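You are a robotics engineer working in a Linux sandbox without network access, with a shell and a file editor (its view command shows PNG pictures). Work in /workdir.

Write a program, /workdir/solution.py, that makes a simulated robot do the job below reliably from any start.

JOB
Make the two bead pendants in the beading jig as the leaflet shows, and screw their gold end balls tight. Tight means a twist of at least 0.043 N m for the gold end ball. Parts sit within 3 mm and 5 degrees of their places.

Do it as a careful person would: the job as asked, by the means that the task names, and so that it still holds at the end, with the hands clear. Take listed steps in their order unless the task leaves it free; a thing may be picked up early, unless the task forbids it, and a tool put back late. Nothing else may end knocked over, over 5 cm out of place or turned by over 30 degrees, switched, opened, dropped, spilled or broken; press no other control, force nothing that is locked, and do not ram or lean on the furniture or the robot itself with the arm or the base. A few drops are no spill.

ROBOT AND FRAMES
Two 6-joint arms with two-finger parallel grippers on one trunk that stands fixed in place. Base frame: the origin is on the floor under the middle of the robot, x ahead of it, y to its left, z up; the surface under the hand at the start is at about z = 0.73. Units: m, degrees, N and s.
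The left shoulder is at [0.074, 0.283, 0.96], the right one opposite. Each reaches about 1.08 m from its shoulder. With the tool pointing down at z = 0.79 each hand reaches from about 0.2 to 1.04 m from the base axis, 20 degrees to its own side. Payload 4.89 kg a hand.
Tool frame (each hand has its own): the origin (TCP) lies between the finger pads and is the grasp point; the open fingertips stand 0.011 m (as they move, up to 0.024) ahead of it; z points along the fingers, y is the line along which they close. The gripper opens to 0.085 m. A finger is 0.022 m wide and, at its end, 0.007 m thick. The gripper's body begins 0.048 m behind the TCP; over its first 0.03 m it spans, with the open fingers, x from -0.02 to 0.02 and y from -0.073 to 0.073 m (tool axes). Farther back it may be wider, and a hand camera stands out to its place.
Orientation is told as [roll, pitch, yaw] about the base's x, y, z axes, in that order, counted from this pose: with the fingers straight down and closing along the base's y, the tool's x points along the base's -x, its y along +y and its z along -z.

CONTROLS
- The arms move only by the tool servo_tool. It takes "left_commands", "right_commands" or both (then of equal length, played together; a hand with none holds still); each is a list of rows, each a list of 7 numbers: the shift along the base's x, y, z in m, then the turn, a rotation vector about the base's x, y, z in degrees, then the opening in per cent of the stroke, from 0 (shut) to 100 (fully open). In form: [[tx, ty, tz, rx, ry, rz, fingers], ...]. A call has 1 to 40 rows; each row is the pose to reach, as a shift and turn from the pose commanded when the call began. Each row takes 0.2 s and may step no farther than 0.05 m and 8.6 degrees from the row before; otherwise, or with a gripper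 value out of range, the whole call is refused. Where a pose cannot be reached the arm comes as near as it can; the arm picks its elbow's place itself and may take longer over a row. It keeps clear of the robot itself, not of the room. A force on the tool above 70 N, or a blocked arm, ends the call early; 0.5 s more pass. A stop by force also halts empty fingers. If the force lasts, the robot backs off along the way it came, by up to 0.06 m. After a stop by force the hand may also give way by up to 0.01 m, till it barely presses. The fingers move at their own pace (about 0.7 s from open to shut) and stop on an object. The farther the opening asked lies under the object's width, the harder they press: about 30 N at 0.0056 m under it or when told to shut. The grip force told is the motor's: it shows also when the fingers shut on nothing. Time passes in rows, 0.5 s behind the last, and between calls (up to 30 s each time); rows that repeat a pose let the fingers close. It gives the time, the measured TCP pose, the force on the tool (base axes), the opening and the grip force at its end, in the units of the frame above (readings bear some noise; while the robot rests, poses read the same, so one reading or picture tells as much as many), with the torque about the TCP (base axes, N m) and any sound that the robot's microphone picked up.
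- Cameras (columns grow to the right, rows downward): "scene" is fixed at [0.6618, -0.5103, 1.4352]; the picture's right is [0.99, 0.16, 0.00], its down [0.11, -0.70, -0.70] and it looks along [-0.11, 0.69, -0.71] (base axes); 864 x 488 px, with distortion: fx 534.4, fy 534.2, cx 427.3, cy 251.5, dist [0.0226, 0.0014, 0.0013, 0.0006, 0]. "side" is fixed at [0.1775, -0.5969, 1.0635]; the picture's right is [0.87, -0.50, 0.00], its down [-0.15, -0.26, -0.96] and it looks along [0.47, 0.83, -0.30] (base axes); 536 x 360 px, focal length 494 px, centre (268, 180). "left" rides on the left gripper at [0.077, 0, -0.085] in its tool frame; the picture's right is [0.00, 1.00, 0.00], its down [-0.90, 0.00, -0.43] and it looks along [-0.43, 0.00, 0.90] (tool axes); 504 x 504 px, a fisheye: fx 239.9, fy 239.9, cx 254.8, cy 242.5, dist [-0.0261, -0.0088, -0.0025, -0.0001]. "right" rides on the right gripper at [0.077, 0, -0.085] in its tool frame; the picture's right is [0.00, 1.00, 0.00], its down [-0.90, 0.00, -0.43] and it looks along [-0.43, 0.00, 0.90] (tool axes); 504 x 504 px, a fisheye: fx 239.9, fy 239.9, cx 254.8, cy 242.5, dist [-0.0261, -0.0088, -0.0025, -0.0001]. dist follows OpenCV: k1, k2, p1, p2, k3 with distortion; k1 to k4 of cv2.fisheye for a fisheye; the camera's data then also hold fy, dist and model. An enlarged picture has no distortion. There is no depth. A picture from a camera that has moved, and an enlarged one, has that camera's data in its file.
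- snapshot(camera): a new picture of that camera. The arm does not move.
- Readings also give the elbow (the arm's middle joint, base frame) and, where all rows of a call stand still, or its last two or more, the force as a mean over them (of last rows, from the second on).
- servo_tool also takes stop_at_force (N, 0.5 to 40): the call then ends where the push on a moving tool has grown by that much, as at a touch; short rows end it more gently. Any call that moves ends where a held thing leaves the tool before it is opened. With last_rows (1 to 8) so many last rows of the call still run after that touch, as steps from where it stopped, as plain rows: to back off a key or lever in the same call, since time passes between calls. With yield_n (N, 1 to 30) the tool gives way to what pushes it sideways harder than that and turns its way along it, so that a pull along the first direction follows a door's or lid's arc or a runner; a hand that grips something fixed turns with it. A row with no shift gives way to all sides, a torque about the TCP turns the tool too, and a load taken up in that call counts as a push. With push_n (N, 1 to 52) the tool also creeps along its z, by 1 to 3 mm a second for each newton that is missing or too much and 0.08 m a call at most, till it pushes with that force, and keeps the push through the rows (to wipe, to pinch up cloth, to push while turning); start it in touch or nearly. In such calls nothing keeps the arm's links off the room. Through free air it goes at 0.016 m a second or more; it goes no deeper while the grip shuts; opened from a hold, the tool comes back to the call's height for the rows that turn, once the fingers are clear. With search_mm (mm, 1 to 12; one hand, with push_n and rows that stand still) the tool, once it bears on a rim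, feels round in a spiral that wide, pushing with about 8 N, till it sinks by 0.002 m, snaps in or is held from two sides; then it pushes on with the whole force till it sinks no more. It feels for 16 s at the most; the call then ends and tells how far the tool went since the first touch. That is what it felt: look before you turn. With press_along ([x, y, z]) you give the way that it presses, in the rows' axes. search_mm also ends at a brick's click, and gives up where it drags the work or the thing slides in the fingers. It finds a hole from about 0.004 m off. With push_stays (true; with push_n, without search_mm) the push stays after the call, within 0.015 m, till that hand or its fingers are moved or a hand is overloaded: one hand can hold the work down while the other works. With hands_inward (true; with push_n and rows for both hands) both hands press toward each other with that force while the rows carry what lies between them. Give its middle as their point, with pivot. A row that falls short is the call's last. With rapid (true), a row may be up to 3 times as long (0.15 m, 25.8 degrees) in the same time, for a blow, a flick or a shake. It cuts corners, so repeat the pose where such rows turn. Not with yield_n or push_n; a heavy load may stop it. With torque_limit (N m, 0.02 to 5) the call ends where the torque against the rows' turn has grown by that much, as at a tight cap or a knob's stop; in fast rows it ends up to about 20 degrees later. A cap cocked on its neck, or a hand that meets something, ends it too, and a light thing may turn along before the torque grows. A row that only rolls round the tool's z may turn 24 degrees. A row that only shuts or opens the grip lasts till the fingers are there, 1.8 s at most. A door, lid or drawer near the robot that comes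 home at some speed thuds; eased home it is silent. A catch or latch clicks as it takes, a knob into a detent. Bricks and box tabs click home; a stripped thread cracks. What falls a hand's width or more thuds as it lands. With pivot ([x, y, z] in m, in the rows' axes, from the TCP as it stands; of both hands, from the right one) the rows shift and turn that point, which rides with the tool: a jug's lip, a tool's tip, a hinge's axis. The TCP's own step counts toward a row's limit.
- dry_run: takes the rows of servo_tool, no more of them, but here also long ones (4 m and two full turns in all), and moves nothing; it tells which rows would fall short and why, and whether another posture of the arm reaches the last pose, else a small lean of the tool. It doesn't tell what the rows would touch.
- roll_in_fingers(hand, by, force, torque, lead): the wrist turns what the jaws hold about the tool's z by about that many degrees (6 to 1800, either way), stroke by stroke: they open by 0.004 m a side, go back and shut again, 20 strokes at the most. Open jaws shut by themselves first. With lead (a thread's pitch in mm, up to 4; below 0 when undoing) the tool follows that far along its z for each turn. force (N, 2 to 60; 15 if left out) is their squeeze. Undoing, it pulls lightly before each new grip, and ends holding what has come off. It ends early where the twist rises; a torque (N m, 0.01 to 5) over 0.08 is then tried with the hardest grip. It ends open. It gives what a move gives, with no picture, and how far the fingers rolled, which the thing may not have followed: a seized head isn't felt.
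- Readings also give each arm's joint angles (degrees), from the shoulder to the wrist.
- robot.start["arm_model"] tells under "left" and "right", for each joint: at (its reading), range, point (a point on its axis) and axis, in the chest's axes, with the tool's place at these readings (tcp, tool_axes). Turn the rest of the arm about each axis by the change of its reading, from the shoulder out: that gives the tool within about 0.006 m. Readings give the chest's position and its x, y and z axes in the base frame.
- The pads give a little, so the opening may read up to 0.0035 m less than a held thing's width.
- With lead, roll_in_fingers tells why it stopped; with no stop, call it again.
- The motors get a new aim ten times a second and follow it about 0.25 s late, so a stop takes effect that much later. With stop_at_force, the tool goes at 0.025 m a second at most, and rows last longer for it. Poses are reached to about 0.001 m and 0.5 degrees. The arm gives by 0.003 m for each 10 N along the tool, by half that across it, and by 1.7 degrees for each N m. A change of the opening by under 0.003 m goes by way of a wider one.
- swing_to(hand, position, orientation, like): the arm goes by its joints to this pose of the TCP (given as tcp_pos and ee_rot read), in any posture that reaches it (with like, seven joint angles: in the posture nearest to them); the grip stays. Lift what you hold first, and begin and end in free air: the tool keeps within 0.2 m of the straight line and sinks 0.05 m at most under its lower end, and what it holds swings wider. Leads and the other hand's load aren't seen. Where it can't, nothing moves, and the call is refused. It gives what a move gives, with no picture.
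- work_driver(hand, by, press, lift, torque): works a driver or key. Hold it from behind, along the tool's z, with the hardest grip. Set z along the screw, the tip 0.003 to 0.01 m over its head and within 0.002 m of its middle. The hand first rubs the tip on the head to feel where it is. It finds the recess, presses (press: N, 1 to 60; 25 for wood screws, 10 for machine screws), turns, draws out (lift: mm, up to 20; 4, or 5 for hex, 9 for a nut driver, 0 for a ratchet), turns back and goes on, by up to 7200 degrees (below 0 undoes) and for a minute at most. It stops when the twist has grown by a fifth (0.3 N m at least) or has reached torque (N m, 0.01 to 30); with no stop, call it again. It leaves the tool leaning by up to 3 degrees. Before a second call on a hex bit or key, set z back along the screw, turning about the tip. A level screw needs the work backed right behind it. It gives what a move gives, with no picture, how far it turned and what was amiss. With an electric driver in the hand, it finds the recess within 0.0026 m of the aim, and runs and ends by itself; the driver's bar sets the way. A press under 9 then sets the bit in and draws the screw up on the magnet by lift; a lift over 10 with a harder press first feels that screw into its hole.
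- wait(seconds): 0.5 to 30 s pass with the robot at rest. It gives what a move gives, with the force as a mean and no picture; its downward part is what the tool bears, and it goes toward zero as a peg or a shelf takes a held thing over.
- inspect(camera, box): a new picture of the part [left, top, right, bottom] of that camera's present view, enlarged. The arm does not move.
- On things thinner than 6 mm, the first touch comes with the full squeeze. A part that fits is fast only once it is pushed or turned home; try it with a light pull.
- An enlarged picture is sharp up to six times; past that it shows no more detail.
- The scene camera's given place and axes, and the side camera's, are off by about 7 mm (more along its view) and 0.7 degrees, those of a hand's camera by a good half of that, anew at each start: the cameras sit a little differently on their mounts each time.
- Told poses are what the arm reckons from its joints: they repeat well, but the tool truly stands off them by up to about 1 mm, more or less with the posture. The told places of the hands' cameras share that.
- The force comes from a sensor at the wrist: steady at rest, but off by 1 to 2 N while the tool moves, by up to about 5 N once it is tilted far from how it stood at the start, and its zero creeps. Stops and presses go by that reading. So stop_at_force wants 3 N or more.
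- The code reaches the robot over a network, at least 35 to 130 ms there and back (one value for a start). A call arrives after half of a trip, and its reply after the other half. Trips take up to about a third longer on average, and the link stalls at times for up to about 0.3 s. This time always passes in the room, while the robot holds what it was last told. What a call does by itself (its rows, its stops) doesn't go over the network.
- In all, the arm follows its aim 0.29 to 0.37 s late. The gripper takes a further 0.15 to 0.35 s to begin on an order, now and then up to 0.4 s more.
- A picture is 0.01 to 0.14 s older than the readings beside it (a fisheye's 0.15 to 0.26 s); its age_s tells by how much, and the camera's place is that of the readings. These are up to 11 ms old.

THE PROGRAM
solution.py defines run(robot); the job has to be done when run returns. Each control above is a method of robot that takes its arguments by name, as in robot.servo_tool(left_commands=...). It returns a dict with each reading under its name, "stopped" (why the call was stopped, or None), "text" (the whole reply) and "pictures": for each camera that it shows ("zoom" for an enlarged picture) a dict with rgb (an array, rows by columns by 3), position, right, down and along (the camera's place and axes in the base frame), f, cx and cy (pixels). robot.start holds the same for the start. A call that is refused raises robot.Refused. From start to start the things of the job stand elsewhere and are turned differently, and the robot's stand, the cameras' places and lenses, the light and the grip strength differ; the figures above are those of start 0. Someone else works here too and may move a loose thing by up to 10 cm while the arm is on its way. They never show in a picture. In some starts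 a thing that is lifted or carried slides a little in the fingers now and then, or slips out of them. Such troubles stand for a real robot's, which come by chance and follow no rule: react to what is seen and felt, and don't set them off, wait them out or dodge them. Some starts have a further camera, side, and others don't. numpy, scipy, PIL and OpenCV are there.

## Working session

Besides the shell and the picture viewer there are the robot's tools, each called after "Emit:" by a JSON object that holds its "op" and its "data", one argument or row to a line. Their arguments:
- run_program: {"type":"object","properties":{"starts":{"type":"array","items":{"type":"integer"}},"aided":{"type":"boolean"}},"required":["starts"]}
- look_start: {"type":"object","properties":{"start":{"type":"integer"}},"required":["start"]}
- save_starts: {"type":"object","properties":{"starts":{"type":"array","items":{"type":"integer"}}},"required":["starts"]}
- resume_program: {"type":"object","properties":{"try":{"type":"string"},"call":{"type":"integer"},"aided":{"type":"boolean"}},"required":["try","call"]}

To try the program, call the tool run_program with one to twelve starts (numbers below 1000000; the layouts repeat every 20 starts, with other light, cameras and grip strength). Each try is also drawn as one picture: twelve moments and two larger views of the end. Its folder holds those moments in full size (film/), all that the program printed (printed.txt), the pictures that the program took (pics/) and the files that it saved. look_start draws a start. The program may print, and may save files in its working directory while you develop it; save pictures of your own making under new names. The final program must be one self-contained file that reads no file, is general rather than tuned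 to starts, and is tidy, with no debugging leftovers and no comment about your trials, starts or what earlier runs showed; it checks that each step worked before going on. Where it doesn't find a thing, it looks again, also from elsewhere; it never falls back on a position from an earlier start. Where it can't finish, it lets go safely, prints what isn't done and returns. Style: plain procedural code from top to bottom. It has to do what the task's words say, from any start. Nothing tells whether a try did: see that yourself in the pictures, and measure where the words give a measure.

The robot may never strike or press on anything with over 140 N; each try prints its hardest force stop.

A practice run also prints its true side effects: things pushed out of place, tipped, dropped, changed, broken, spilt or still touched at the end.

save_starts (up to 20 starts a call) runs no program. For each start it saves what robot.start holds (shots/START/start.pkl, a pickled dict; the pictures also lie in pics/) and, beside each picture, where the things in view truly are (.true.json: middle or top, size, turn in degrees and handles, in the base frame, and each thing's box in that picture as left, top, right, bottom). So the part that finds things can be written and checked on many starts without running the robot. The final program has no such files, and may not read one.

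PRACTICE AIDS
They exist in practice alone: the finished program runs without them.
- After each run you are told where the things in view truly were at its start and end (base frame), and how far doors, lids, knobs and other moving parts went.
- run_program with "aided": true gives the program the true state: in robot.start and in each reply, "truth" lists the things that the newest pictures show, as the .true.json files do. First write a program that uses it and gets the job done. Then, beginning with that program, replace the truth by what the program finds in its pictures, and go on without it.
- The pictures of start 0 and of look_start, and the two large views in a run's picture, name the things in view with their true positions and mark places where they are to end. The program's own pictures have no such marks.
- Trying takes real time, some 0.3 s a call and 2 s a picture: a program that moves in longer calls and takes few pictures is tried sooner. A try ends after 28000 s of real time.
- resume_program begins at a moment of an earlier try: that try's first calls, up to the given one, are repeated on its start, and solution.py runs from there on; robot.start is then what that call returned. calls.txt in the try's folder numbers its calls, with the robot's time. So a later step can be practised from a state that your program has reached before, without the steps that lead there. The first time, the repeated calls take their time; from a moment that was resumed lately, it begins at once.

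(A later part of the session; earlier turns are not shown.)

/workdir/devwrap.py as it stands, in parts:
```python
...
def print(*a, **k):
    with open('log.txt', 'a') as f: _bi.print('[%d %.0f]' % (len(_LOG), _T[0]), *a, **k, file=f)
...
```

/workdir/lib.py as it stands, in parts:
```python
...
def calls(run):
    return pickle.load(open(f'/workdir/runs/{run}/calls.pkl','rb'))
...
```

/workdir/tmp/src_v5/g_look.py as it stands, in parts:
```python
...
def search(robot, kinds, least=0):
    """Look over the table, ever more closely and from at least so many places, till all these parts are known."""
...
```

```bash
cd /workdir && python3 - <<'EOF'
import glob,re,os,cv2,numpy as np
def seq(d): return ''.join({'servo_tool':'m','snapshot':'S','inspect':'i','wait':'w'}[l.split()[-1]] for l in open(d+'/calls.txt'))
def pics(d): return {int(os.path.basename(f).split('_')[0]):f for f in glob.glob(d+'/pics/*.png') if not os.path.basename(f).startswith('000_')}
ims=[]
for d,pat,offs in (('111',r'Si*mm(i)mS',(0,)),('124',r'Si*mm(i)mS',(0,)),('127',r'Si*mm(i)mS',(0,)),('128',r'Si*mm(i)mS',(0,)),
               ('129',r'Si*mm(i)mmS',(-99,0,1)),('129',r'Si*mmimmSi*mm(i)mmS',(0,)),('125',r'mmmimm(i)mmmmmmimimiS',(-1,0,1))):
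    d='runs/043_start'+d; s=seq(d); k=re.search(pat,s).start(1)
    P=pics(d); ks=sorted(P); idx=[i for i,c in enumerate(s) if c in 'iS']
    for o in offs:
        if o==-99: continue
        j=idx.index(k)+o
        im=cv2.resize(cv2.imread(P[ks[j]]),(280,280)); cv2.putText(im,'%s call %d'%(d[14:],idx[j]+1),(5,20),0,0.7,(0,0,255),2); ims.append(im)
cv2.imwrite('tmp/m.png',np.vstack([np.hstack(ims[:5]),np.hstack(ims[5:10])]))
print(seq('runs/043_start129')[90:130])
EOF
```

```text
immmmmimiSiimmimmSiiiiiiiimmimmSiiiiiiii
```

View /workdir/tmp/m.png

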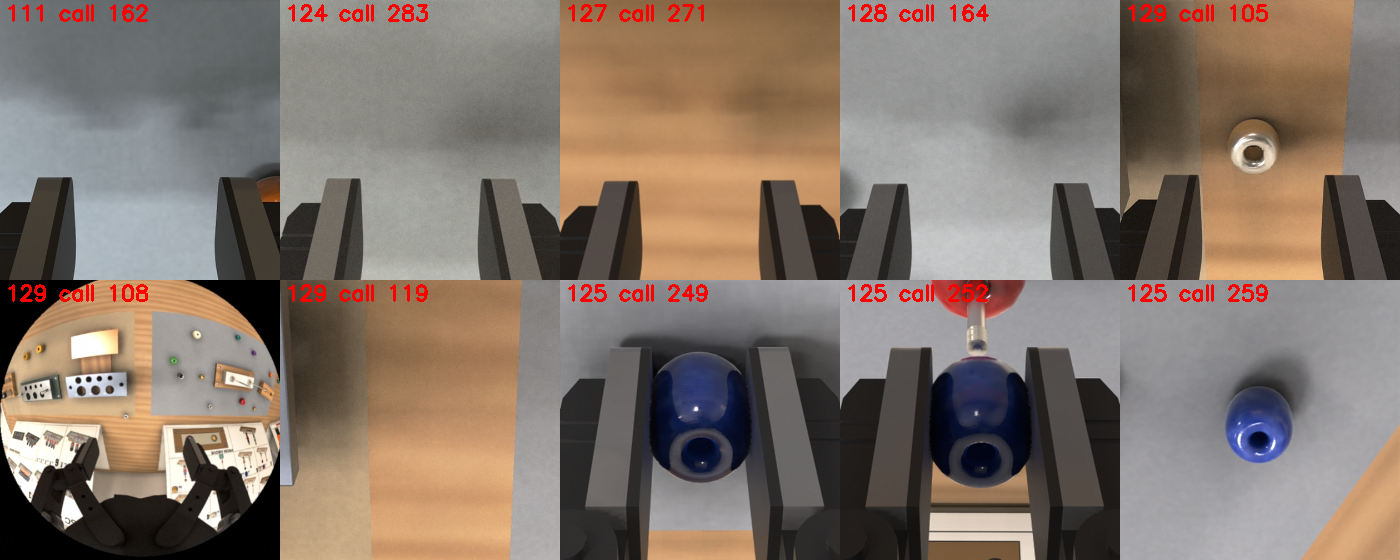

